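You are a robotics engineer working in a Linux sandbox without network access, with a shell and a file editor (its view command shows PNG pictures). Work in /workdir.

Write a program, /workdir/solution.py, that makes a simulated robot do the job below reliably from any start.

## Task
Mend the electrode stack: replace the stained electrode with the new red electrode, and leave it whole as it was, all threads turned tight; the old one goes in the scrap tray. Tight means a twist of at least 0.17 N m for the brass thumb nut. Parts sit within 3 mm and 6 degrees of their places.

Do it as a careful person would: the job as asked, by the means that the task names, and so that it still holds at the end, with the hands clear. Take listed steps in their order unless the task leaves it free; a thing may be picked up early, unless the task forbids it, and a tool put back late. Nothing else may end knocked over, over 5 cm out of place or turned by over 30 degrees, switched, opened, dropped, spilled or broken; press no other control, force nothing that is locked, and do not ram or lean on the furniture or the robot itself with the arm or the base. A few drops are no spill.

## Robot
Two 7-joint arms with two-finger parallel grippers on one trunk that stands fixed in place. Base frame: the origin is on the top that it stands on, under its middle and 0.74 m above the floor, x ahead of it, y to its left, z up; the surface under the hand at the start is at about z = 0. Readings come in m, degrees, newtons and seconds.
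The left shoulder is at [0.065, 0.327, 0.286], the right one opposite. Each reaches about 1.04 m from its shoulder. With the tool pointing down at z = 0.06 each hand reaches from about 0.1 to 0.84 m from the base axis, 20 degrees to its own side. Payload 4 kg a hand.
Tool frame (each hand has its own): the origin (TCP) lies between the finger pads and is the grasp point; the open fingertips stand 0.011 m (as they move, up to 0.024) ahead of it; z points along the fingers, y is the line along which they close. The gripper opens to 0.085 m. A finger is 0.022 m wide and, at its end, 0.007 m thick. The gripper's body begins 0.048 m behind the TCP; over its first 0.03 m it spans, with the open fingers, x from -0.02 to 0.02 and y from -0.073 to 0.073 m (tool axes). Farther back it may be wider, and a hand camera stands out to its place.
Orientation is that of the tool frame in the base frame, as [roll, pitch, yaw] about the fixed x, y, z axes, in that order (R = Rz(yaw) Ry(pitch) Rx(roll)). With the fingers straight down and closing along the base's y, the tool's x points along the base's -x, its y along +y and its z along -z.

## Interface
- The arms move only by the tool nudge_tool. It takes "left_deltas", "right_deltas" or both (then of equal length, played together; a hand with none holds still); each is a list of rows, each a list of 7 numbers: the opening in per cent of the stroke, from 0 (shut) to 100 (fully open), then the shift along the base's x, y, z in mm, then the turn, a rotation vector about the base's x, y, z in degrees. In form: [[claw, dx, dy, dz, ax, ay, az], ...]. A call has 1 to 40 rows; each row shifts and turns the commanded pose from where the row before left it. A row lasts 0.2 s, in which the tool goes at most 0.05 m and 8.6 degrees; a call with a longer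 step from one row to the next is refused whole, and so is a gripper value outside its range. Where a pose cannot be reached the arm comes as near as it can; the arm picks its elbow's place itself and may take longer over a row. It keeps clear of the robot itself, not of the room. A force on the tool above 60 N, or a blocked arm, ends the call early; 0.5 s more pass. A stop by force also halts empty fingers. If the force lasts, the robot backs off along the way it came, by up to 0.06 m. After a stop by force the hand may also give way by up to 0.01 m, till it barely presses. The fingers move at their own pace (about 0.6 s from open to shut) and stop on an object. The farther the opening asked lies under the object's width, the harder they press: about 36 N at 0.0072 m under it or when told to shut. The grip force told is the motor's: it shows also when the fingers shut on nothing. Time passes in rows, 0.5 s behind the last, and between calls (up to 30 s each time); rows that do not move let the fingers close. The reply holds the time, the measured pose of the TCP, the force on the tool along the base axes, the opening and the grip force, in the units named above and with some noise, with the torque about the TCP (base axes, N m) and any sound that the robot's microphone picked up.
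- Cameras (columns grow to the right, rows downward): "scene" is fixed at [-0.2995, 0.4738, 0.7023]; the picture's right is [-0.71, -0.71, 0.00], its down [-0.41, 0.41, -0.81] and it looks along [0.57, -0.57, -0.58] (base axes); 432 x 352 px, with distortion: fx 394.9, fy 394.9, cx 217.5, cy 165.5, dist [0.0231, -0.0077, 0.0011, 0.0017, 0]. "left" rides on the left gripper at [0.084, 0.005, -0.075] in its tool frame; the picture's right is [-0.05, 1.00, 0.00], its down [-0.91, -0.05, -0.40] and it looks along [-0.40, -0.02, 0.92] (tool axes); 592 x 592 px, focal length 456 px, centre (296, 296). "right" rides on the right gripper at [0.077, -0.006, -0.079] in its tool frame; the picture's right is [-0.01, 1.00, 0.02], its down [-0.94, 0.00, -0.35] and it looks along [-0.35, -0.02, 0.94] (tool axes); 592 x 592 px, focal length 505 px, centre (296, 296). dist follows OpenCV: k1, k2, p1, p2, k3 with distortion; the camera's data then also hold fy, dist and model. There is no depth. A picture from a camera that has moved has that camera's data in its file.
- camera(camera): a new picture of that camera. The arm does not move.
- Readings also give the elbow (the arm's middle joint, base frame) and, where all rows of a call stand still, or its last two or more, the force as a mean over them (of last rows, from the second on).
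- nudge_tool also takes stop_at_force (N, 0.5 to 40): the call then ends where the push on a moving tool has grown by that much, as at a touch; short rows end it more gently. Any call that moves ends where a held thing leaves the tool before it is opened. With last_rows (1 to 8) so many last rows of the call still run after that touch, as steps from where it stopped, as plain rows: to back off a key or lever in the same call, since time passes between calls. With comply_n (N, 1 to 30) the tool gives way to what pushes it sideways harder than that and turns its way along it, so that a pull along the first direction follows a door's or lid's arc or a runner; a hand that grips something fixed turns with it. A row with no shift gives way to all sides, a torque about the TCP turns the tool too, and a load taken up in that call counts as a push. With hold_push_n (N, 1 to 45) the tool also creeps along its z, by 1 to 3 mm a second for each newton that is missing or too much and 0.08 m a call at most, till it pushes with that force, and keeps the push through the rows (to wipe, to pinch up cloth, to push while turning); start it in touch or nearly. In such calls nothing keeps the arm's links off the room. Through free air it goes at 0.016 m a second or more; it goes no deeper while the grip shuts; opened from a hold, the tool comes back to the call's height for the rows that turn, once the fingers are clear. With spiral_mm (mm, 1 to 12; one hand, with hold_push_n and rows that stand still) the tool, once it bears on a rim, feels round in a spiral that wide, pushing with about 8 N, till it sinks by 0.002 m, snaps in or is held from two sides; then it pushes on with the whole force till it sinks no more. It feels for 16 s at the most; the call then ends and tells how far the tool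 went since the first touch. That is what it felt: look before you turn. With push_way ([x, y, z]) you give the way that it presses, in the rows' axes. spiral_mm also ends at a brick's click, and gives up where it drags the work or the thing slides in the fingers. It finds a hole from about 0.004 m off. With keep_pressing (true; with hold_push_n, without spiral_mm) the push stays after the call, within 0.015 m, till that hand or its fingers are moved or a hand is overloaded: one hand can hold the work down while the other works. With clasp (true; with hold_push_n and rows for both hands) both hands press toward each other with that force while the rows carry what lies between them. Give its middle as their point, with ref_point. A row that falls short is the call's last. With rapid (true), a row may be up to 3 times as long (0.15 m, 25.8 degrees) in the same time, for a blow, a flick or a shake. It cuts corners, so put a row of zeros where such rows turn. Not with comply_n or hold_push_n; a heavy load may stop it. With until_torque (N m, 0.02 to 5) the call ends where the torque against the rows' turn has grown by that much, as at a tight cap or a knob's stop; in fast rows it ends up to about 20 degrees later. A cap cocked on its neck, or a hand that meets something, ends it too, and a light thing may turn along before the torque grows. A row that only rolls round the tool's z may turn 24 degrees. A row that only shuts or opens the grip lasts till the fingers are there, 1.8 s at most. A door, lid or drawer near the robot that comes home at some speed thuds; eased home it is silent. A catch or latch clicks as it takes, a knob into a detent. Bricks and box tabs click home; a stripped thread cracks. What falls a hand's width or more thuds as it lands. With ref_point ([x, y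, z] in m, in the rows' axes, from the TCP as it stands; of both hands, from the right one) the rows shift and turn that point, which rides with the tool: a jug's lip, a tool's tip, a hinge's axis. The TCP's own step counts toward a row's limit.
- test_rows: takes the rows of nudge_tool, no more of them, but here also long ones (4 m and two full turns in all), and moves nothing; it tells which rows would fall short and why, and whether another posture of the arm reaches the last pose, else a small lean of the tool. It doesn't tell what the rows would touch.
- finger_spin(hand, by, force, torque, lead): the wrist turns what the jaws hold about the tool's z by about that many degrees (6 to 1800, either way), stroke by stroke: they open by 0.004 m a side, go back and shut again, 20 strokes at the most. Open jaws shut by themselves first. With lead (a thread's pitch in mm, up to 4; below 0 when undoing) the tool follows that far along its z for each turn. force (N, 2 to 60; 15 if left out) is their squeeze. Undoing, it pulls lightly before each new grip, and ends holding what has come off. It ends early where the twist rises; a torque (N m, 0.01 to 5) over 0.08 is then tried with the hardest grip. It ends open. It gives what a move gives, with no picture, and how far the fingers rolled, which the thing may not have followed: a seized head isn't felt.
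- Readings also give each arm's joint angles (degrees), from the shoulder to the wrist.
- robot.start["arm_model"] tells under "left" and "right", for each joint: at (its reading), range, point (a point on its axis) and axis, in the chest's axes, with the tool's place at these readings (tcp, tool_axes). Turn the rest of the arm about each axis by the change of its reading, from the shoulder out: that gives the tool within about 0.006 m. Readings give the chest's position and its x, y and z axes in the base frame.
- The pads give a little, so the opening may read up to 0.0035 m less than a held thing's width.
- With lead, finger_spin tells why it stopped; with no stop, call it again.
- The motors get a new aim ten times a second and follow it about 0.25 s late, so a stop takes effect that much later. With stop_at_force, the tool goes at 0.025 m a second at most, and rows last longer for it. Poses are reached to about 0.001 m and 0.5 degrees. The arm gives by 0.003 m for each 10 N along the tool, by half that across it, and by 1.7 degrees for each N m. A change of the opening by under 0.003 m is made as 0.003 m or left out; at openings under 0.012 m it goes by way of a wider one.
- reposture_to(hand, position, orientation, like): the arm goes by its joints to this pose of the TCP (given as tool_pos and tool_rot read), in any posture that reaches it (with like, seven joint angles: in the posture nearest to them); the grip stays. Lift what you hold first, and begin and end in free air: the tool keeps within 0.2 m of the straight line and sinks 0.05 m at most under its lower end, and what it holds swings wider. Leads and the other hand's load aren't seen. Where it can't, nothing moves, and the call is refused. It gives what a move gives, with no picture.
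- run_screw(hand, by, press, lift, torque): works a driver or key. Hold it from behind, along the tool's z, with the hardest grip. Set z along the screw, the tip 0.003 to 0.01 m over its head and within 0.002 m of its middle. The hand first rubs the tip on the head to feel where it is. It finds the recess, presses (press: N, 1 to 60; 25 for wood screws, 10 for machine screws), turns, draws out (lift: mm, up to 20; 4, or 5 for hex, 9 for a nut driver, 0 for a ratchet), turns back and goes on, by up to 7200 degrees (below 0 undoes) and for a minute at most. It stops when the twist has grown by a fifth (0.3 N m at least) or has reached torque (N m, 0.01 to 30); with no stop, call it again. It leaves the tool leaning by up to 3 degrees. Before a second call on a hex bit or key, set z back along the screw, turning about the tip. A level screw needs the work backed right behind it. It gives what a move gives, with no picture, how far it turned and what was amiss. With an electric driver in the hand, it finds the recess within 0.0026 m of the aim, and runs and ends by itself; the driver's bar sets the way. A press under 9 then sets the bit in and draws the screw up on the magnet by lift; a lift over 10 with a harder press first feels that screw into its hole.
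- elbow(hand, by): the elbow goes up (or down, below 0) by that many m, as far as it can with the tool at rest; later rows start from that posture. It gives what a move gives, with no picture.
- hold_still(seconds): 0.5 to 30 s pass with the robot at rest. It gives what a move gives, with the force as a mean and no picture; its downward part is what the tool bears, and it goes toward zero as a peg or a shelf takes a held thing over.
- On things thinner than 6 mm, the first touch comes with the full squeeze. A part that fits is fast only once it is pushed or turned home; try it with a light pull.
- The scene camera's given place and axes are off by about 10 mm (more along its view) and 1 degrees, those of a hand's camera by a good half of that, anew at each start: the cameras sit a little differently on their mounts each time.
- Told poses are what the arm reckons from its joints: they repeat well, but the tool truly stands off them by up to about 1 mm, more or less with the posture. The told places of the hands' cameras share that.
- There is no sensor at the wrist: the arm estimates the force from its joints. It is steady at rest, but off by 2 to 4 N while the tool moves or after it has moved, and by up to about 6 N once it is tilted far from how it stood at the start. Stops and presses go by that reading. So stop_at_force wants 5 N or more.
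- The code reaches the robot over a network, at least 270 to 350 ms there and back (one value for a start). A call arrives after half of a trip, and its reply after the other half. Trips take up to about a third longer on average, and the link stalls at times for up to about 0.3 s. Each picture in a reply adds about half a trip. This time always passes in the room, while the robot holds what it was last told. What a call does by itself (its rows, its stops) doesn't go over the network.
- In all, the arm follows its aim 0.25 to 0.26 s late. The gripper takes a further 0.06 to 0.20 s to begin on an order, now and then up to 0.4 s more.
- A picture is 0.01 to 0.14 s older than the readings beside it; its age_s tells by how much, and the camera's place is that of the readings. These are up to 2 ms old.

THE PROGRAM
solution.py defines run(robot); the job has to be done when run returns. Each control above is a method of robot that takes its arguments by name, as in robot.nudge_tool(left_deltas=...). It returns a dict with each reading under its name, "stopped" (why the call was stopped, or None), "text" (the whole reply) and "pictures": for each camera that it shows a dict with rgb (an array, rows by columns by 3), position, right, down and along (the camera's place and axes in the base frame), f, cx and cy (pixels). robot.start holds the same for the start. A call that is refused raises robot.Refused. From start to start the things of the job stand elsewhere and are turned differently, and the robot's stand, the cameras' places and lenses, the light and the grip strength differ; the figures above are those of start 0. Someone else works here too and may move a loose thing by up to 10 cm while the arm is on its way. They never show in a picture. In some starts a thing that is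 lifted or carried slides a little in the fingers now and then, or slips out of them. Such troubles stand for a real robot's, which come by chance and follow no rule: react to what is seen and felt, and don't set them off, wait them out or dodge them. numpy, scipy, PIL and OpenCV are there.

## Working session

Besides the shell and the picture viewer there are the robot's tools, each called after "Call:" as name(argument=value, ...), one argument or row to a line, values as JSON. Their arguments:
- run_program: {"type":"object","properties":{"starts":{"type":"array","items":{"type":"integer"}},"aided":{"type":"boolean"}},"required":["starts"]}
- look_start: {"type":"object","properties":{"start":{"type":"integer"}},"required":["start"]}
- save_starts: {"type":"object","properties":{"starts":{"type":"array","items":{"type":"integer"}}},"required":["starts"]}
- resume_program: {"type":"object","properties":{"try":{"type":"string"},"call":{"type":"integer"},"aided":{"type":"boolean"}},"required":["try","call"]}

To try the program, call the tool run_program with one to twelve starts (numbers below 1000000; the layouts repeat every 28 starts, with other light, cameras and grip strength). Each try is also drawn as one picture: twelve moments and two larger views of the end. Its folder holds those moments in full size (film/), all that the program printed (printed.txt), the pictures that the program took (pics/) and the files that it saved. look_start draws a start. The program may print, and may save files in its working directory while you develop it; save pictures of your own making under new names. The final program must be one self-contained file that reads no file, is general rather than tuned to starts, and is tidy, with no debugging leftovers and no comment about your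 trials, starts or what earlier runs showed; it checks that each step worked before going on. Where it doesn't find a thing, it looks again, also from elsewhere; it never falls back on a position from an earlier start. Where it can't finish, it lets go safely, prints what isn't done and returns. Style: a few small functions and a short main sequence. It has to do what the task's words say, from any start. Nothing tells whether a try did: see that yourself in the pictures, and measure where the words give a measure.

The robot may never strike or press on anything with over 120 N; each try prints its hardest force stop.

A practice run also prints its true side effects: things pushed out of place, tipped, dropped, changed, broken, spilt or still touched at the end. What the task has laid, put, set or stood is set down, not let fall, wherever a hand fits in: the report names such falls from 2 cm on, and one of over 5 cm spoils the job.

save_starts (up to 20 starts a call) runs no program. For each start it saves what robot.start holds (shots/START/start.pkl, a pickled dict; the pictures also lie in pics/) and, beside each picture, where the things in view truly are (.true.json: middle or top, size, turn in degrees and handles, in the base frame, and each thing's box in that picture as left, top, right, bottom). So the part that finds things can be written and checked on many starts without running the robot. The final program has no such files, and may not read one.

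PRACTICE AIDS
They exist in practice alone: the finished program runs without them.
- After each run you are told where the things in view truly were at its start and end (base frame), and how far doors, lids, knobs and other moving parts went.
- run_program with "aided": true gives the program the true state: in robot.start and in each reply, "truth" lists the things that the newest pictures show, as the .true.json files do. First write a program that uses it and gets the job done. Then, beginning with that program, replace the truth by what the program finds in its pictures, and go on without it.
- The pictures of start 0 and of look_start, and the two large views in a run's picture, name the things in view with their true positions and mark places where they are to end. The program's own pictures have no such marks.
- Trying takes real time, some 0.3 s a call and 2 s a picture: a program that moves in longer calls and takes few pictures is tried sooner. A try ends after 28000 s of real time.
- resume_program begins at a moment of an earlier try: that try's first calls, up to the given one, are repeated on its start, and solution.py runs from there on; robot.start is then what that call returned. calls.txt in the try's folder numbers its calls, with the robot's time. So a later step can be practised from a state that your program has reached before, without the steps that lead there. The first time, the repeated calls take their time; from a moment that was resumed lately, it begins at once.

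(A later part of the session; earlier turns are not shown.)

```bash
cd /workdir && sed -n 1,520p dev/sol.py
```

```text
"""Mend the electrode stack: the stained electrode goes to the scrap tray, the red one in its place.

The right arm does the work, guided by its hand camera; the left one is put out of the way.
Lengths are in metres and angles in degrees. A part's place is the middle of its top face.
"""
import itertools
from dataclasses import dataclass
from typing import NamedTuple

import cv2
import numpy as np
from scipy import ndimage
from scipy.optimize import least_squares
from scipy.spatial.transform import Rotation

UP = np.array([0.0, 0.0, 1.0])

# The robot.
SHOULDER = np.array([0.065, -0.327, 0.286])
WRIST_TO_TOOL = 0.31
FINGERTIP = 0.023
FULL_OPENING = 0.085
OVER_ALL = 0.37

# Proportions of the things, in units of the distance between the stack's two rods.
ELECTRODE = np.array([1.265, 0.394, 0.21])
CLAMP_BAR = np.array([1.265, 0.394, 0.161])
NUT = np.array([0.305, 0.305, 0.198])
NUT_PROFILE = [(0.099, 0.06), (0.078, 0.15), (-0.022, 0.15), (-0.099, 0.092)]
BASE_PLATE = np.array([1.82, 1.17, 0.1])
TRAY = np.array([1.71, 1.45, 0.33])
TRAY_FLOOR = 0.055
HOLE_RADIUS = 0.042
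STACK_HEIGHT = 1.63
ROD_OVER_BAR = 0.19
THREAD_LENGTH = 0.095

THREAD_PITCH_MM = 1.0
TIGHT_TORQUE = 0.35
LEAST_TORQUE = 0.22
SURE_HOLE = 0.53
YELLOW_HUE = 47


class Dropped(Exception):
    """The part in the hand has slipped out."""


class GiveUp(Exception):
    """A step cannot be done."""


# ---------------------------------------------------------------- geometry

def heading(yaw):
    return np.array([np.cos(np.radians(yaw)), np.sin(np.radians(yaw)), 0.0])


def bearing(vector):
    return np.degrees(np.arctan2(vector[1], vector[0]))


def near_angle(angle, middle):
    """The same angle, written within half a turn of middle."""
    return middle + (angle - middle + 180) % 360 - 180


def at_height(point, z):
    return np.array([point[0], point[1], z])


def gap(a, b):
    """Level distance between points."""
    return np.linalg.norm((a - b)[..., :2], axis=-1)


def grid(centre, half, step):
    """A level square grid of points, indexed by x and then y."""
    ticks = np.arange(-round(half / step), round(half / step) + 1) * step
    x, y = np.meshgrid(ticks, ticks, indexing="ij")
    return centre + np.dstack([x, y, np.zeros_like(x)])


def outline(centre, yaw, size):
    """Points along the edges of a level rectangle, and their outward normals."""
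    points, normals = [], []
    for side in range(4):
        reach, span = size[side % 2] / 2, size[1 - side % 2] / 2
        normal, along = heading(yaw + 90 * side), heading(yaw + 90 * side + 90)
        for offset in np.linspace(-span, span, int(span / 0.003) + 2):
            points.append(centre + reach * normal + offset * along)
            normals.append(normal)
    return np.array(points), np.array(normals)


def circle(centre, radius):
    """Points on a level circle, and their outward normals."""
    normals = np.array([heading(angle) for angle in range(0, 360, 10)])
    return centre + radius * normals, normals


def outside_by(points, centre, yaw, size):
    """How far points lie outside a level rectangle (below zero: inside it)."""
    local = (points - centre) @ np.column_stack([heading(yaw), heading(yaw + 90)])
    return np.max(np.abs(local) - size[:2] / 2, axis=-1)


def triangulate(eyes, points):
    """Where the lines of sight through some points meet, and by how much they miss."""
    ways = (points - eyes) / np.linalg.norm(points - eyes, axis=1, keepdims=True)
    across = np.eye(3) - ways[:, :, None] * ways[:, None, :]
    meeting = np.linalg.lstsq(across.reshape(-1, 3), (across @ eyes[..., None]).ravel(), rcond=None)[0]
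    return meeting, np.linalg.norm(across @ (meeting - eyes)[..., None], axis=1).max()


class Pose(NamedTuple):
    """A tool pose: fingers down, the camera facing along yaw, then tilted by the rotation vector lean."""
    point: np.ndarray
    yaw: float
    lean: np.ndarray = np.zeros(3)

    @property
    def rotation(self):
        return Rotation.from_rotvec(self.lean, degrees=True) * Rotation.from_euler("yz", [180, self.yaw], degrees=True)

    def backed(self, distance):
        return self._replace(point=self.point - distance * self.rotation.apply(UP))

    def at(self, z):
        return self._replace(point=at_height(self.point, z))


def easy_yaw(point):
    """The yaw at which the right wrist is in the middle of its range."""
    return bearing(point - SHOULDER) - 180


def poses_between(start, goal, step, turn):
    """Evenly spaced poses up to goal, turning the way that the wrist's range allows."""
    on_the_spot = gap(start.point, goal.point) < 0.03 and abs(near_angle(goal.yaw - start.yaw, 0)) < 10
    goal = goal._replace(yaw=near_angle(goal.yaw, start.yaw if on_the_spot else easy_yaw(goal.point)))
    angle = abs(goal.yaw - start.yaw) + np.linalg.norm(goal.lean - start.lean)
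    count = int(max(np.linalg.norm(goal.point - start.point) / step, angle / turn)) + 1
    return [Pose(*(a + (b - a) * k / count for a, b in zip(start, goal))) for k in range(count + 1)]


def within_span(pose):
    return 0.258 < np.linalg.norm(pose.backed(WRIST_TO_TOOL).point - SHOULDER) < 0.715


def reachable(pose):
    """Whether the arm takes a pose easily; a hand that leans far has less leeway in yaw."""
    leeway = 160 if np.linalg.norm(pose.lean) < 40 else 100
    return within_span(pose) and abs(near_angle(pose.yaw - easy_yaw(pose.point), 0)) < leeway


SURVEY = [Pose(np.array([x, y, OVER_ALL]), yaw) for x, y, yaw in (
    (0.34, -0.25, -120), (0.26, -0.02, -90), (0.33, 0.1, -170), (0.27, 0.2, -100), (0.18, 0.15, -30), (0.2, -0.08, 0))]
LEFT_REST = Pose(np.array([0.12, 0.62, 0.5]), 180)
HANDOVER = Pose(np.array([0.42, 0.0, 0.44]), 105)
WIDER_SURVEY = [Pose(np.array([x, y, OVER_ALL]), yaw) for x, y, yaw in (
    (0.28, -0.3, -40), (0.3, -0.42, -110), (0.4, -0.15, -200), (0.25, -0.1, -170), (0.3, 0.1, -260), (0.18, 0.2, -240))]


# ---------------------------------------------------------------- vision

class Camera:
    """What has been learnt about the hand camera: its tint, the error of its mount, and how it shows red."""

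    def __init__(self):
        self.cast = np.ones(3)
        self.mount = np.zeros(6)
        self.red_hue = 12.0

    @property
    def hues(self):
        return {"red": self.red_hue, "brown": self.red_hue + 16, "yellow": YELLOW_HUE,
                "green": 140, "blue": 215, "purple": 270}


class View:
    """A white-balanced picture from the hand camera, with the camera's pose."""

    def __init__(self, picture, camera):
        self.picture, self.camera = picture, camera
        self.rgb = ((picture["rgb"] + 1.0) / camera.cast).astype(np.float32)
        self.remount(camera.mount)

    def remount(self, mount):
        """Correct the told pose by a turn (radians) and a shift in the camera's own axes."""
        told = np.column_stack([self.picture[key] for key in ("right", "down", "along")])
        self.axes = told @ Rotation.from_rotvec(mount[:3]).as_matrix()
        self.eye = self.picture["position"] + told @ mount[3:]

    def project(self, points):
        local = (points - self.eye) @ self.axes
        middle = [self.picture["cx"], self.picture["cy"]]
        return middle + self.picture["f"] * local[..., :2] / np.maximum(local[..., 2:], 1e-3)

    def sample(self, points, image=None):
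        """What the picture, or a mask of it, shows at a grid of points; zero outside it."""
        image = self.rgb if image is None else image.astype(np.float32)
        return cv2.remap(image, self.project(points).astype(np.float32), None, cv2.INTER_LINEAR)

    def slide(self, points, z):
        """Points moved along their lines of sight to height z."""
        return self.eye + (points - self.eye) * (z - self.eye[2]) / (points[..., 2:] - self.eye[2])

    def floor(self, z):
        """A millimetre grid over what the picture covers at height z."""
        return grid(self.slide(self.eye + self.axes[:, 2], z), 0.7 * (self.eye[2] - z), 0.001)


def colour_cast(pictures):
    """The tint that the camera gives to grey things."""
    pixels = np.concatenate([picture["rgb"][::4, ::4].reshape(-1, 3) for picture in pictures]) + 1.0
    grey = pixels[(pixels.min(1) > 0.65 * pixels.max(1)) & (pixels.min(1) > 60) & (pixels.max(1) < 245)]
    return np.median(grey / grey.mean(1, keepdims=True), axis=0)


def brightness(rgb):
    return rgb.mean(-1)


def yellowness(rgb):
    return np.maximum(np.minimum(rgb[..., 0], 1.3 * rgb[..., 1]) - rgb[..., 2], 0)


def has_hue(rgb, wanted):
    hue, saturation, value = cv2.split(cv2.cvtColor(rgb, cv2.COLOR_RGB2HSV))
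    return (np.abs(near_angle(hue - wanted, 0)) < 20) & (saturation > 0.35) & (value > 25)


def ring_mean(image, inner, outer):
    """Mean of an image over a ring (radii in pixels) round each pixel."""
    radius = np.linalg.norm(grid(0, outer + 1, 1), axis=2)
    kernel = ((radius >= inner) & (radius <= outer)).astype(np.float32)
    return cv2.filter2D(image.astype(np.float32), -1, kernel / kernel.sum())


def peaks(points, score, least):
    """The points where a score peaks above least, best first."""
    found = (score == ndimage.maximum_filter(score, 11)) & (score > least)
    return points[found][np.argsort(-score[found])]


def edge_support(view, points, normals):
    """The share of an outline along which the picture shows an edge."""
    across = view.sample(points[:, None] + normals[:, None] * np.linspace(-0.003, 0.003, 13)[:, None])
    steps = np.abs(across[:, 2:] - across[:, :-2]).max(axis=(1, 2))
    return np.mean(steps > 0.06 * across.mean(axis=(1, 2)) + 3)


def centre_hole(view, point, radius, channel):
    """The middle of the hole near a point, and how surely (0 to 1) the channel rises all round its rim."""
    step = 0.00015
    points = grid(point, radius + 0.003, step)
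    slope = np.dstack(np.gradient(ndimage.gaussian_filter(channel(view.sample(points)), 1.5)))
    strength = np.linalg.norm(slope, axis=2, keepdims=True)
    slope /= strength + 0.5 * np.percentile(strength, 90) + 1e-6
    offsets = grid(0, radius + 0.0015, step)[..., :2]
    distance = np.linalg.norm(offsets, axis=2, keepdims=True) + 1e-9
    score = np.full(points.shape[:2], 1e-6)
    for size in radius * np.linspace(0.85, 1.15, 7):
        rim = np.exp(-((distance - size) / (2 * step)) ** 2)
        kernel = offsets / distance * rim / rim.sum()
        match = [cv2.filter2D(slope[..., k], -1, kernel[..., k], borderType=cv2.BORDER_CONSTANT) for k in (0, 1)]
        score = np.maximum(score, sum(match))
    weight = np.maximum(score - 0.9 * score.max(), 0)
    return np.tensordot(weight, points, 2) / weight.sum(), score.max()


def face_hsv(view, centre, yaw, size):
    """Hue, saturation and value along the plain margin of a plate's top face."""
    margin, _ = outline(centre, yaw, size * [0.92, 0.72, 1])
    return cv2.cvtColor(view.sample(margin[None]), cv2.COLOR_RGB2HSV)[0].T


def face_colour(view, centre, yaw, size):
    """The colour that most of a plate's top face has, or None."""
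    hue, saturation, value = face_hsv(view, centre, yaw, size)
    if np.mean((saturation < 0.2) & (value > 30)) > 0.85:
        return "grey"
    hues = view.camera.hues
    nearest = np.argmin([np.abs(near_angle(hue - known, 0)) for known in hues.values()], axis=0)
    votes = np.bincount(nearest[(saturation > 0.2) & (value > 30)], minlength=len(hues))
    return list(hues)[votes.argmax()] if votes.max() > 0.55 * len(hue) else None


def plates_in(view, z, size, unit, colour):
    """The pairs of holes of plates of a colour whose tops lie at about height z."""
    points = view.floor(z)
    light = brightness(view.sample(points)) + 3
    around = ring_mean(light, 5, 7.5)
    uneven = np.sqrt(np.abs(ring_mean(light ** 2, 5, 7.5) - around ** 2))
    spots = peaks(points, (around - ring_mean(light, 0, 2.3) - 1.5 * uneven) / around * (around > 20), 0.1)
    found = []
    for pair in map(np.array, itertools.combinations(spots[:60], 2)):
        scale, middle, yaw = gap(*pair) / unit, pair.mean(0), bearing(pair[1] - pair[0])
        if (0.88 < scale < 1.16 and face_colour(view, middle, yaw, size * scale) == colour
                and edge_support(view, *outline(middle, yaw, size * scale)) > 0.6):
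            holes, sureness = zip(*(centre_hole(view, spot, HOLE_RADIUS * unit * scale, brightness) for spot in pair))
            if min(sureness) > SURE_HOLE:
                found.append(np.array(holes))
    return found


def nuts_in(view, z, unit):
    """The holes of brass nuts whose tops lie at about height z."""
    points = view.floor(z)
    rgb = view.sample(points)
    yellow = yellowness(rgb)
    hollow = 1 - (ring_mean(yellow, 0, 2.3) + 5) / (ring_mean(yellow, 4, 8) + 5)
    holes = peaks(points, hollow * (ring_mean(has_hue(rgb, YELLOW_HUE), 4, 8.5) > 0.85), 0.2)
    rims = [centre_hole(view, hole, HOLE_RADIUS * unit, yellowness) for hole in holes
            if edge_support(view, *circle(hole, NUT[0] * unit / 2)) > 0.85]
    return [hole for hole, sureness in rims if sureness > SURE_HOLE]


def nut_pair(view, z=0.135, unit=0.076):
    """The two nuts on the stack, left one first, as they would lie at a stack's usual height; or None."""
    for a, b in itertools.combinations(nuts_in(view, z, unit), 2):
        if 0.75 < gap(a, b) / unit < 1.3:
            return np.array([a, b] if a[1] > b[1] else [b, a])
    return None


def patches_in(view, z, hue):
    """The outlines of the patches of a hue, as they would lie at height z."""
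    points = view.floor(z)
    mask = has_hue(view.sample(points), hue).astype(np.uint8)
    contours, _ = cv2.findContours(mask, cv2.RETR_EXTERNAL, cv2.CHAIN_APPROX_NONE)
    return [points[contour[:, 0, 1], contour[:, 0, 0]] for contour in contours if len(contour) > 30]


def tray_in(view, z, size):
    """The middle and the yaw of the yellow tray whose rim is at height z, if all of it is in view."""
    for patch in patches_in(view, z, YELLOW_HUE):
        edge = patch[:, :2].astype(np.float32)
        middle, sides, yaw = cv2.minAreaRect(edge)
        scale = np.array([max(sides), min(sides)]) / size[:2]
        if np.all((scale > 0.96) & (scale < 1.15)) and cv2.contourArea(edge) > 0.85 * np.prod(sides):
            return at_height(view.slide(at_height(middle, z), z - size[2] / 4), z), yaw + 90 * (sides[1] > sides[0])
    return None


def shows_seal(view, centre, yaw, size):
    """Whether a plate's face has the black sealing ring that marks an electrode's upper side."""
    middle = view.sample(grid(centre, 0.16 * size[1], 0.0005)).max(axis=2)
    return np.percentile(middle, 15) < 0.65 * np.percentile(face_hsv(view, centre, yaw, size)[2], 30)


def fit_attitude(outlines, corners, top=None):
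    """The middle, yaw and tilt (about its x) of a convex shape that fit its outlines best, and the misfit.

    Each outline comes with the place that it was seen from; top is the middle of the upper face, if known.
    """
    normals, offsets = [], []
    for (eye, edge), angle in itertools.product(outlines, range(0, 360, 15)):
        normal = np.cross(heading(angle + 90), eye - edge[np.argmax(edge @ heading(angle))])
        normals.append(normal / np.linalg.norm(normal))
        offsets.append(normals[-1] @ eye)
    angles = list(itertools.product(range(0, 181, 15), range(0, 360, 5)))
    axes, normals = Rotation.from_euler("xz", angles, degrees=True).as_matrix(), np.array(normals)
    rest = offsets - (normals @ axes @ corners.T).max(axis=2)
    middles = rest @ np.linalg.pinv(normals).T
    if top is not None:
        middles = top - corners[:, 2].max() * axes[:, :, 2] * np.sign(axes[:, 2:, 2])
    misfits = np.std(rest - middles @ normals.T, axis=1)
    best = misfits.argmin()
    return middles[best], angles[best][1], angles[best][0], misfits[best]


def bare_table(view):
    """Mask of the picture's wide, smooth, neutral grey areas."""
    red, green, blue = cv2.split(np.log(cv2.GaussianBlur(view.rgb, (0, 0), 2.5)))
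    neutral = (np.abs(red - blue) < 0.045) & (np.abs(green - (red + blue) / 2) < 0.04)
    glare = (view.picture["rgb"].max(2) > 245) & (view.rgb.min(2) > 200)
    light = brightness(view.rgb)
    plain = (neutral | glare) & (light > 0.4 * np.median(light))
    smooth = ndimage.gaussian_gradient_magnitude(np.log(light + 10), 1.1) < 0.016
    labels, _ = ndimage.label(ndimage.binary_erosion(plain & smooth, iterations=3, border_value=1))
    wide = (labels > 0) & (np.bincount(labels.ravel())[labels] > 0.07 * labels.size)
    return ndimage.binary_dilation(wide, iterations=7, mask=plain)


def height_bounds(views, cells, step):
    """How high things can stand on each cell, given where the views see through to the bare table."""
    masks = [bare_table(view) for view in views]
    height = np.full(cells.shape[:2], 0.28)
    for level in np.linspace(0.26, 0, 14):
        height[sum(view.sample(cells + level * UP, mask) for view, mask in zip(views, masks)) > 1.5] = level
    height = ndimage.grey_opening(height, 2)
    return np.minimum(height, 0.03 + 3 * step * ndimage.distance_transform_edt(height))


def fit_mount(views, pairs):
    """Fit the camera's mount and both nut tops to sightings from several sides; also gives the misfit in pixels."""
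    seen = np.array([view.project(pair) for view, pair in zip(views, pairs)])

    def misfit(x):
        for view in views:
            view.remount(x[:6])
        pixels = np.array([view.project(x[6:].reshape(2, 3)) for view in views]) - seen
        return np.concatenate([pixels.ravel(), x[:3] / 0.03, x[3:6] / 0.02])

    guess = np.concatenate([np.zeros(6), np.median(pairs, axis=0).ravel()])
    fit = least_squares(misfit, guess, loss="soft_l1", f_scale=0.5, x_scale=0.01)
    return fit.x[:6], fit.x[6:].reshape(2, 3), np.median(np.abs(fit.fun))


# ---------------------------------------------------------------- the things on the table

@dataclass(eq=False)
class Part:
    name: str
    colour: str
    size: np.ndarray
    point: np.ndarray = None
    yaw: float = 0.0
    tilt: float = 0.0
    fallen: bool = False

    def place(self, holes):
        self.point = np.mean(holes, axis=0)
        self.yaw = bearing(holes[1] - holes[0]) if len(holes) == 2 else self.yaw

    @property
    def is_nut(self):
        return self.colour == "brass"

    @property
    def hold(self):
        """How far the fingertips reach down its sides."""
        return 0.63 * self.size[2] if self.is_nut else self.size[2] - 0.003

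    @property
    def corners(self):
        """Points that span its shape, about its middle."""
        if self.is_nut:
            return np.concatenate([circle(z * UP, radius)[0][::2] for z, radius in NUT_PROFILE]) * self.size / NUT
        return np.array(list(itertools.product((-0.5, 0.5), repeat=3))) * self.size


class Grip(NamedTuple):
    """How the fingers sit on a part: turned from its yaw, tilted, and shifted along it from its middle."""
    turn: float = 0.0
    pitch: float = 0.0
    roll: float = 0.0
    shift: float = 0.0
    slack: float = 0.016

    def tilted(self, tips, yaw):
        """The tool's pose with its fingertips at a point."""
        return Pose(tips, yaw, self.pitch * heading(yaw + 90) + self.roll * heading(yaw)).backed(FINGERTIP)

    def pose(self, part, point, yaw):
        """The tool's pose when the part is at a place."""
        depth = part.hold - 0.011 * abs(np.radians(self.pitch)) - 0.02 * abs(np.radians(self.roll))
        return self.tilted(point + self.shift * heading(yaw + self.turn) - depth * UP, yaw + self.turn)

    @property
    def awkwardness(self):
        return abs(self.pitch) + 3 * abs(self.roll) + 600 * abs(self.shift)


class Bench:
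    """What is known of the table and of the things on it, and where there is room for the hand."""
    CELL = 0.008

    def __init__(self, rods, bar_top):
        self.unit = gap(*rods)
        self.rods = [at_height(rod, bar_top + ROD_OVER_BAR * self.unit) for rod in rods]
        self.middle = np.mean(self.rods, axis=0)
        self.yaw = near_angle(bearing(rods[1] - rods[0]) * 2, easy_yaw(self.middle) * 2) / 2
        self.bar_top = self.pile_top = bar_top
        self.table = bar_top - STACK_HEIGHT * self.unit
        self.tray = Part("scrap tray", "yellow", TRAY * self.unit)
        self.parts = [self.tray]
        self.cells = grid(np.array([0.3, -0.1, self.table]), 0.55, self.CELL)
        self.heights = np.zeros(self.cells.shape[:2])
        self.robot = self.robot_points()

    @staticmethod
    def robot_points():
        """Points on the robot's post with its bracket, and on the feet of both arms."""
        rings = [circle(np.array([0, 0, z]), 0.053)[0] for z in (0.02, 0.05)]
        rings += [outline(np.array([0.015, 0, z]), 0, [0.122, 0.056])[0] for z in (0.09, 0.12)]
        for z in np.arange(0.05, 0.6, 0.04):
            rings.append(circle(np.array([0.03 - 0.2 * z, 0, z]), 0.025)[0][::3])
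            rings += [circle(at_height(SHOULDER * [1, side, 1], z), 0.06)[0][::2] for side in (1, -1)]
        return np.concatenate(rings)

    def unmap(self, point, yaw, size):
        """Take a thing whose shape is known out of the map of heights."""
        self.heights[outside_by(self.cells, point, yaw, size) < 0.02] = 0
        self.heights = ndimage.grey_opening(self.heights, 3)

    def hides(self, view, point):
        """Whether the pile or a tall thing stands in the line of sight to a point on the table."""
        ray = view.slide(point, np.linspace(self.table, self.pile_top, 20)[:, None])
        return (self.heights.flat[gap(self.cells, point).argmin()] > 0.1
                or outside_by(ray, self.middle, self.yaw, ELECTRODE * self.unit).min() < 0.003)

    def obstacles(self, skip=None):
        """Points on top of everything that the hand could meet."""
        raised = self.heights > 0
        base = at_height(self.middle, self.table + BASE_PLATE[2] * self.unit)
        points = [self.robot, self.cells[raised] + self.heights[raised, None] * UP,
                  outline(base, self.yaw, BASE_PLATE * self.unit)[0]]
        points += [outline(at_height(self.middle, z), self.yaw, ELECTRODE * self.unit)[0]
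                   for z in np.arange(self.pile_top, self.table, -0.02)]
        points += [circle(rod, 0.003)[0][::6] for rod in self.rods]
        points += [outline(part.point, part.yaw, part.size)[0] for part in self.parts
                   if part is not skip and part.point is not None]
        return np.concatenate(points)


def clearance(obstacles, pose, opening, load=None):
    """Least distance from obstacle points to the hand, and to a load of a given size between its fingers."""
```

```bash
cd /workdir && sed -n 520,940p dev/sol.py
```

```text
    """Least distance from obstacle points to the hand, and to a load of a given size between its fingers."""
    # Boxes in the tool's axes that reach back without end: least x, most x, half width, foremost z.
    boxes = [(-0.012, 0.012, opening / 2 + 0.008, FINGERTIP), (-0.012, 0.012, opening / 2 + 0.014, 0.012),
             (-0.018, 0.018, opening / 2 + 0.033, -0.022), (-0.02, 0.02, 0.07, -0.055),
             (-0.056, 0.045, 0.045, -0.09), (0.0, 0.102, 0.028, -0.072)]
    if load is not None:
        boxes.append((-load[0] / 2, load[0] / 2, load[1] / 2, FINGERTIP + 0.008))
    nearby = obstacles[gap(obstacles, pose.backed(0.15).point) < 0.2]
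    x, y, z = pose.rotation.inv().apply(nearby - pose.point).T
    excess = [np.stack([np.maximum(low - x, x - high), np.abs(y) - half, z - front]) for low, high, half, front in boxes]
    return min(np.where(e.max(0) > 0, np.linalg.norm(np.maximum(e, 0), axis=0), e.max(0)).min(initial=1) for e in excess)


# ---------------------------------------------------------------- the hand

def plain_posture(side, pose):
    """The order that brings an arm to a pose with its elbow up."""
    mirror = 1 if side == "right" else -1
    way = bearing(pose.point - SHOULDER * [1, mirror, 1])
    like = [mirror * way, 20, 0, 90, 0, 70, near_angle(180 + mirror * (pose.yaw - way), 0)]
    return dict(hand=side, position=pose.point.tolist(), like=[float(angle) for angle in like],
                orientation=pose.rotation.as_euler("xyz", degrees=True).tolist())


class Hand:
    """The right hand: its moves, its grip and its camera."""

    def __init__(self, robot):
        self.robot = robot
        self.reply = robot.start
        self.opening = FULL_OPENING
        self.load = None
        self.fell_short = False
        self.camera = Camera()

    @property
    def pose(self):
        point = np.array(self.reply["right_tool_pos"])
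        axes = Rotation.from_euler("xyz", self.reply["right_tool_rot"], degrees=True).as_matrix()
        lean = Rotation.align_vectors([axes[:, 2]], [-UP])[0]
        yaw = bearing(-lean.inv().apply(axes[:, 0]))
        wound = easy_yaw(point) + self.reply["right_joint angles"][6]
        return Pose(point, near_angle(yaw, wound), lean.as_rotvec(degrees=True))

    @property
    def height(self):
        return self.reply["right_tool_pos"][2]

    @property
    def width(self):
        return self.reply["right_gripper_width"]

    @property
    def twisted(self):
        """Whether the arm's joints have drifted toward their ends."""
        return self.fell_short or (abs(self.reply["right_joint angles"][2]) > 100 and not self.load)

    def call(self, tool, **arguments):
        """Use one of the robot's controls; gives why it stopped early, or an empty text."""
        self.reply = tool(**arguments)
        self.fell_short |= "right hand out of reach" in self.reply["text"]
        if self.load and self.width < 0.008:
            self.load.point, self.load.fallen = self.pose.point, True
            name, self.load = self.load.name, None
            raise Dropped(f"the {name} slipped out of the fingers")
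        return self.reply["stopped"] or ""

    def nudge(self, steps, **options):
        rows = [[100 * self.opening / FULL_OPENING, *map(float, step)] for step in steps]
        stopped = self.call(self.robot.nudge_tool, right_deltas=rows, **options)
        if "left the tool" in stopped:
            self.call(self.robot.hold_still, seconds=1.0)
        return stopped

    def move(self, goal, step=0.035, **options):
        """Go straight to a pose, by step metres in each row; gives why it stopped early."""
        poses = poses_between(self.pose, goal, step, 8)
        steps = [[*(b.point - a.point) * 1000, *(b.rotation * a.rotation.inv()).as_rotvec(degrees=True)]
                 for a, b in zip(poses, poses[1:])]
        for first in range(0, len(steps), 40):
            stopped = self.nudge(steps[first:first + 40], **options)
            if stopped:
                return stopped
        return ""

    def untwist(self, toward):
        """Rise over everything and give the arm a plain posture, facing a point."""
        point = at_height(SHOULDER + 0.38 * heading(np.clip(bearing(toward - SHOULDER), -20, 55)), OVER_ALL + 0.02)
        self.move(self.pose.at(max(self.height, point[2])))
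        self.call(self.robot.reposture_to, **plain_posture("right", Pose(point, easy_yaw(point))))
        self.fell_short = False

    def settle(self, goal):
        """Work off what a long move leaves over."""
        for _ in range(2):
            if gap(self.pose.point, goal.point) > 0.0008 or abs(near_angle(self.pose.yaw - goal.yaw, 0)) > 0.7:
                self.move(goal)

    def feel(self, goal, step=0.002, force=6):
        """Go gently toward a pose; tells whether something was in the way."""
        for _ in range(4):
            before = self.pose.point
            if not self.move(goal, step, stop_at_force=force):
                return False
            if np.linalg.norm(self.pose.point - before) < 0.0015:
                break
            step = 0.001
        return True

    def open(self, opening):
        self.opening, self.load = float(opening), None
        self.nudge([np.zeros(6)])

    def grasp(self, part):
        """Shut the fingers; tells whether the part is between them."""
        self.open(0)
        widths = part.size[1:] if part.fallen or part.tilt else part.size[1]
        self.load = part if np.min(np.abs(self.width - widths)) < 0.004 else None
        return self.load is not None

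    def feel_for_rod(self):
        """Press the load down lightly and circle till it slips over the rod ends."""
        self.nudge(np.zeros((3, 6)), hold_push_n=5, spiral_mm=4)

    def spin(self, **options):
        return self.call(self.robot.finger_spin, hand="right", **options)

    def picture(self):
        return self.robot.camera(camera="right")["pictures"]["right"]

    def look(self):
        return View(self.picture(), self.camera)


class LeftHand:
    """The left hand, which keeps out of the way except to turn a plate over."""

    def __init__(self, hand):
        self.hand = hand

    def go(self, pose):
        self.hand.call(self.hand.robot.reposture_to, **plain_posture("left", pose))

    def nudge(self, opening, ahead=0.0, roll=0.0):
        """Set the opening, go along the fingers, or roll about them toward the middle of the wrist's range."""
        reply = self.hand.reply
        axis = Rotation.from_euler("xyz", reply["left_tool_rot"], degrees=True).apply(UP)
        count = int(max(abs(ahead) / 0.01, roll / 8)) + 1
        step = np.concatenate([1000 * ahead * axis, np.copysign(roll, -reply["left_joint angles"][6]) * axis]) / count
        self.hand.call(self.hand.robot.nudge_tool, left_deltas=[[100 * opening / FULL_OPENING, *step.tolist()]] * count)


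def ready_arms(hand):
    """Lift both hands, put the left one aside and the right one where the survey begins."""
    robot = hand.robot
    rises = {f"{side}_deltas": [[100, 0, 0, 100 * max(0.45 - robot.start[f"{side}_tool_pos"][2], 0), 0, 0, 0]] * 10
             for side in ("left", "right")}
    robot.nudge_tool(**rises)
    hand.call(robot.reposture_to, **plain_posture("left", Pose(np.array([0.12, 0.62, 0.5]), 180)))
    hand.untwist(SURVEY[0].point)


# ---------------------------------------------------------------- getting to know the scene

def pictures_from(hand, poses):
    pictures = []
    for pose in poses:
        hand.move(pose)
        pictures.append(hand.picture())
    return pictures


def stack_sightings(hand, pictures):
    """The views that agree on where the stack's pair of nuts is, each with its pair."""
    views = [View(picture, hand.camera) for picture in pictures]
    seen = [(view, pair) for view in views if (pair := nut_pair(view)) is not None]
    groups = [[other for other in seen if gap(other[1].mean(0), pair.mean(0)) < 0.04] for _, pair in seen]
    return max(groups, key=len, default=[])


def find_stack(hand):
    """Look over the table; gives the pictures and roughly the stack's middle."""
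    pictures = []
    for poses in (SURVEY, WIDER_SURVEY):
        pictures += pictures_from(hand, poses)
        hand.camera.cast = colour_cast(pictures)
        seen = stack_sightings(hand, pictures)
        if len(seen) >= 2:
            return pictures, np.mean([pair for _, pair in seen], axis=(0, 1))
    raise GiveUp("the stack was not found")


def calibrate(hand, middle):
    """Circle over the stack to learn how the camera sits; gives the pictures and the tops of the nuts."""
    pictures = []
    for turns in ((135, 45, -45, -135), (-100, -20, 20, 100)):
        heights = (0.28, 0.205, 0.205, 0.28) * 2
        poses = [Pose(at_height(middle, z), easy_yaw(middle) + turn) for z, turn in zip(heights, np.repeat(turns, 2))]
        hand.move(poses[0].at(hand.height))
        pictures += pictures_from(hand, poses)
        seen = stack_sightings(hand, pictures)
        if len(seen) >= 6:
            mount, tops, misfit = fit_mount(*zip(*seen))
            if misfit < 1:
                hand.camera.mount = mount
                return pictures, tops
    raise GiveUp("the nuts could not be measured")


def touch(hand, point, yaw):
    """The height of the surface near a point, felt with the shut fingertips."""
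    above = Pose(point + (FINGERTIP + 0.025) * UP, yaw)
    hand.move(above.at(max(hand.height, above.point[2])))
    hand.move(above)
    if not hand.feel(above.backed(-0.05)):
        raise GiveUp("the top of the stack was not felt")
    surface = hand.height - FINGERTIP - 0.001
    hand.move(hand.pose.backed(0.03))
    return surface


def measure_stack(hand, tops):
    """Touch a nut and the clamp bar: that fixes the heights, which the camera alone leaves open."""
    yaw = Bench(tops, tops[0, 2]).yaw
    hand.open(0)
    error = touch(hand, tops[0], yaw) - tops[0, 2]
    hand.camera.mount[3:] += hand.look().axes.T @ UP * error
    return Bench(tops, touch(hand, tops.mean(0) + (error - NUT[2] * gap(*tops)) * UP, yaw))


def survey(hand):
    """Find and measure the stack and map the table; gives the bench and the views."""
    overview, middle = find_stack(hand)
    close, tops = calibrate(hand, middle)
    bench = measure_stack(hand, tops)
    views = [View(picture, hand.camera) for picture in overview + close]
    bench.heights = height_bounds(views, bench.cells, bench.CELL)
    bench.unmap(bench.middle, bench.yaw, BASE_PLATE * bench.unit)
    return bench, views


# ---------------------------------------------------------------- finding and handling loose parts

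class Handler:
    """Finds, picks up, carries and sets down the loose things on the bench."""

    def __init__(self, hand, bench):
        self.hand, self.bench = hand, bench
        self.grip = Grip()

    def has_room(self, poses):
        load, obstacles = self.hand.load, self.bench.obstacles(self.hand.load)
        return all(within_span(pose) and clearance(obstacles, pose, self.hand.width, load and load.size) > 0.012
                   for pose in poses)

    def way_to(self, goal):
        """The corners of a way to a pose: up as far as is needed to pass over everything, across, and down."""
        start = self.hand.pose
        for z in [*np.arange(max(start.point[2], goal.point[2]), OVER_ALL, 0.015), OVER_ALL]:
            if self.has_room(poses_between(start.at(z), goal.at(z), 0.015, 10)[1:]):
                break
        return start.at(z), goal.at(z), goal

    def travel(self, goal):
        """Go to a pose without touching anything."""
        hand = self.hand
        for _ in range(2):
            if hand.twisted:
                hand.untwist(goal.point)
            for pose in self.way_to(goal):
                if len(poses_between(hand.pose, pose, 0.002, 1)) > 2 and hand.move(pose):
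                    raise GiveUp("the hand met something on its way")
            if np.linalg.norm(hand.pose.point - goal.point) < 0.005:
                break
        hand.fell_short = False

    def views_of(self, point, height=0.22):
        """Views of a point on the table from several sides, as long as more are asked for."""
        for turn, side in itertools.product((0, -90, 90, 180), (0.05, -0.05)):
            yaw = self.bench.yaw + turn
            for z in (height, 0.3, OVER_ALL):
                offset = side * heading(yaw + 90) - (0.36 * z - 0.05) * heading(yaw)
                pose = Pose(at_height(point + offset, z), yaw)
                if reachable(pose) and self.has_room([pose]):
                    self.travel(pose)
                    yield self.hand.look()
                    break

    def views_of_table(self):
        for pose in SURVEY + WIDER_SURVEY:
            self.travel(pose)
            yield self.hand.look()

    def likeliest(self, part, view, found):
        """Of some sets of points in a view, the one nearest to the part that is not another nut; or None."""
        nuts = [other.point for other in self.bench.parts if other.is_nut and other is not part]
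        found = [points for points in found
                 if all(gap(points.mean(0), view.slide(nut, points[0, 2])) > 0.015 for nut in nuts)]
        return min(found, key=lambda points: gap(points.mean(0), part.point), default=None)

    def holes_of(self, part, view):
        """The part's holes in a view, as they would lie if it is flat on the table; or None."""
        bench = self.bench
        z = bench.table + part.size[2]
        if part.is_nut:
            found = [hole[None] for hole in nuts_in(view, z, bench.unit) if not bench.hides(view, hole)]
        else:
            found = plates_in(view, z, part.size, bench.unit, part.colour)
        return self.likeliest(part, view, [holes[np.argsort(holes @ heading(part.yaw))] for holes in found])

    def outline_of(self, part, view):
        """The edge of a patch of the part's colour and length in a view; or None."""
        hue = YELLOW_HUE if part.is_nut else view.camera.hues.get(part.colour)
        patches = [] if hue is None else patches_in(view, self.bench.table + part.size[2], hue)
        return self.likeliest(part, view, [edge for edge in patches if not self.bench.hides(view, edge.mean(0))
                                           and 0.42 < gap(edge, edge.mean(0)).max() / part.size[0] < 0.7])

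    def place_by_outlines(self, part, views, top=None):
        """Work out how a part lies from its outlines in several views; tells whether they fit."""
        outlines = [(view.eye, edge) for view in views if (edge := self.outline_of(part, view)) is not None]
        fits = [fit_attitude(some, part.corners, top) for some in itertools.combinations(outlines, 2 + (top is None))]
        middle, yaw, tilt, misfit = min(fits, key=lambda fit: fit[3], default=(None, 0, 0, 1))
        if misfit > 0.025 * part.size[0] or not 0 < middle[2] - self.bench.table < 0.035:
            return False
        if part.is_nut:
            part.yaw, part.tilt = yaw + 90, 0 if tilt < 25 else 180 if tilt > 125 else min(tilt, 90)
        else:
            part.yaw, part.tilt = yaw, 90 * (45 < tilt < 135)
        if part.tilt or top is None:
            part.point, part.fallen = middle + (0.2 if part.is_nut else 0.5) * part.size[2] * UP, True
        return True

    def place_by_holes(self, part, views, sightings):
        """Work out how a part lies from its holes in two views; tells whether they agree."""
        eyes = np.array([view.eye for view in views])
        holes, misses = zip(*(triangulate(eyes, np.array(pair)) for pair in zip(*sightings)))
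        lift = np.array(holes)[:, 2] - self.bench.table - part.size[2]
        if gap(*eyes) < 0.04 or max(misses) > 0.0012 or not -0.005 < lift.min() < 0.022 or lift.max() > 0.05:
            return False
        part.place(holes)
        part.tilt = 0
        if part.is_nut:
            self.place_by_outlines(part, views, part.point)
        elif part.colour not in ("grey", "brown"):
            part.tilt = 0 if any(shows_seal(view, part.point, part.yaw, part.size) for view in views) else 180
        return True

    def pin_down(self, part):
        """Look at the part from several sides till it is clear how it lies; tells whether that worked."""
        views, last = [], None
        for view in self.views_of(part.point):
            views.append(view)
            if (holes := self.holes_of(part, view)) is not None:
                part.place(holes)
                if last and self.place_by_holes(part, *zip(last, (view, holes))):
                    return True
                last = view, holes
        return self.place_by_outlines(part, views)

    def glimpse(self, part, view):
        """Note roughly where a view shows the part; tells whether it does."""
        if (holes := self.holes_of(part, view)) is not None:
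            part.place(holes)
        elif (edge := self.outline_of(part, view)) is not None:
            part.point = edge.mean(0)
        else:
            return False
        return True

    def locate(self, part):
        """Find a part where it was last seen, or else anywhere on the table."""
        if not self.pin_down(part):
            if not any(self.glimpse(part, view) and self.pin_down(part) for view in self.views_of_table()):
                raise GiveUp(f"the {part.name} was not found")

    def sight_tray(self, views):
        tray = self.bench.tray
        for view in views:
            if place := tray_in(view, self.bench.table + tray.size[2], tray.size):
                tray.point, tray.yaw = place
                return True
        return False

    def locate_tray(self):
        tray = self.bench.tray
        nearby = [] if tray.point is None else self.views_of(tray.point, 0.28)
        if not self.sight_tray(itertools.chain(nearby, self.views_of_table())):
            raise GiveUp("the scrap tray was not found")

    def choose_grip(self, part):
        """The plainest grip on a part that the arm reaches and has room for."""
        obstacles = self.bench.obstacles(part)
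        turns = range(0, 360, 30) if part.is_nut and part.tilt % 180 == 0 else (0, 180)
        shifts = (0,) if part.is_nut else (0, 0.015, -0.015, 0.028, -0.028)
        options = itertools.product(turns, (0, 12, -12, 24, -24), (0, 14, -14), shifts, (0.016, 0.008))
        grips = sorted(itertools.starmap(Grip, options), key=lambda grip: (
            grip.awkwardness, -grip.slack, abs(near_angle(part.yaw + grip.turn - self.bench.yaw, 0))))
        if part.is_nut and part.tilt:
            grips.sort(key=lambda grip: abs(grip.pitch + 24) if part.tilt == 180 else abs(grip.pitch + 12) + grip.turn)
        best, most = None, -0.004
        for grip in grips:
            pose = grip.pose(part, part.point, part.yaw)
            room = clearance(obstacles, pose, part.size[1] + grip.slack) if reachable(pose) else -1
            if room > 0.004:
                return grip
            if room > most:
                best, most = grip, room
        if best is None:
            raise GiveUp(f"there is no room to take hold of the {part.name}")
        return best

    def still_there(self, part, yaw):
        """Whether the camera, facing along yaw, shows the part's nearest hole where it was."""
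        hole = part.point - (0 if part.is_nut else self.bench.unit / 2) * heading(yaw)
        channel = yellowness if part.is_nut else brightness
        return centre_hole(self.hand.look(), hole, HOLE_RADIUS * self.bench.unit, channel)[1] > SURE_HOLE

    def pick(self, part):
        """Take a part off the table; tells whether it is in the hand."""
        hand = self.hand
        self.locate(part)
```

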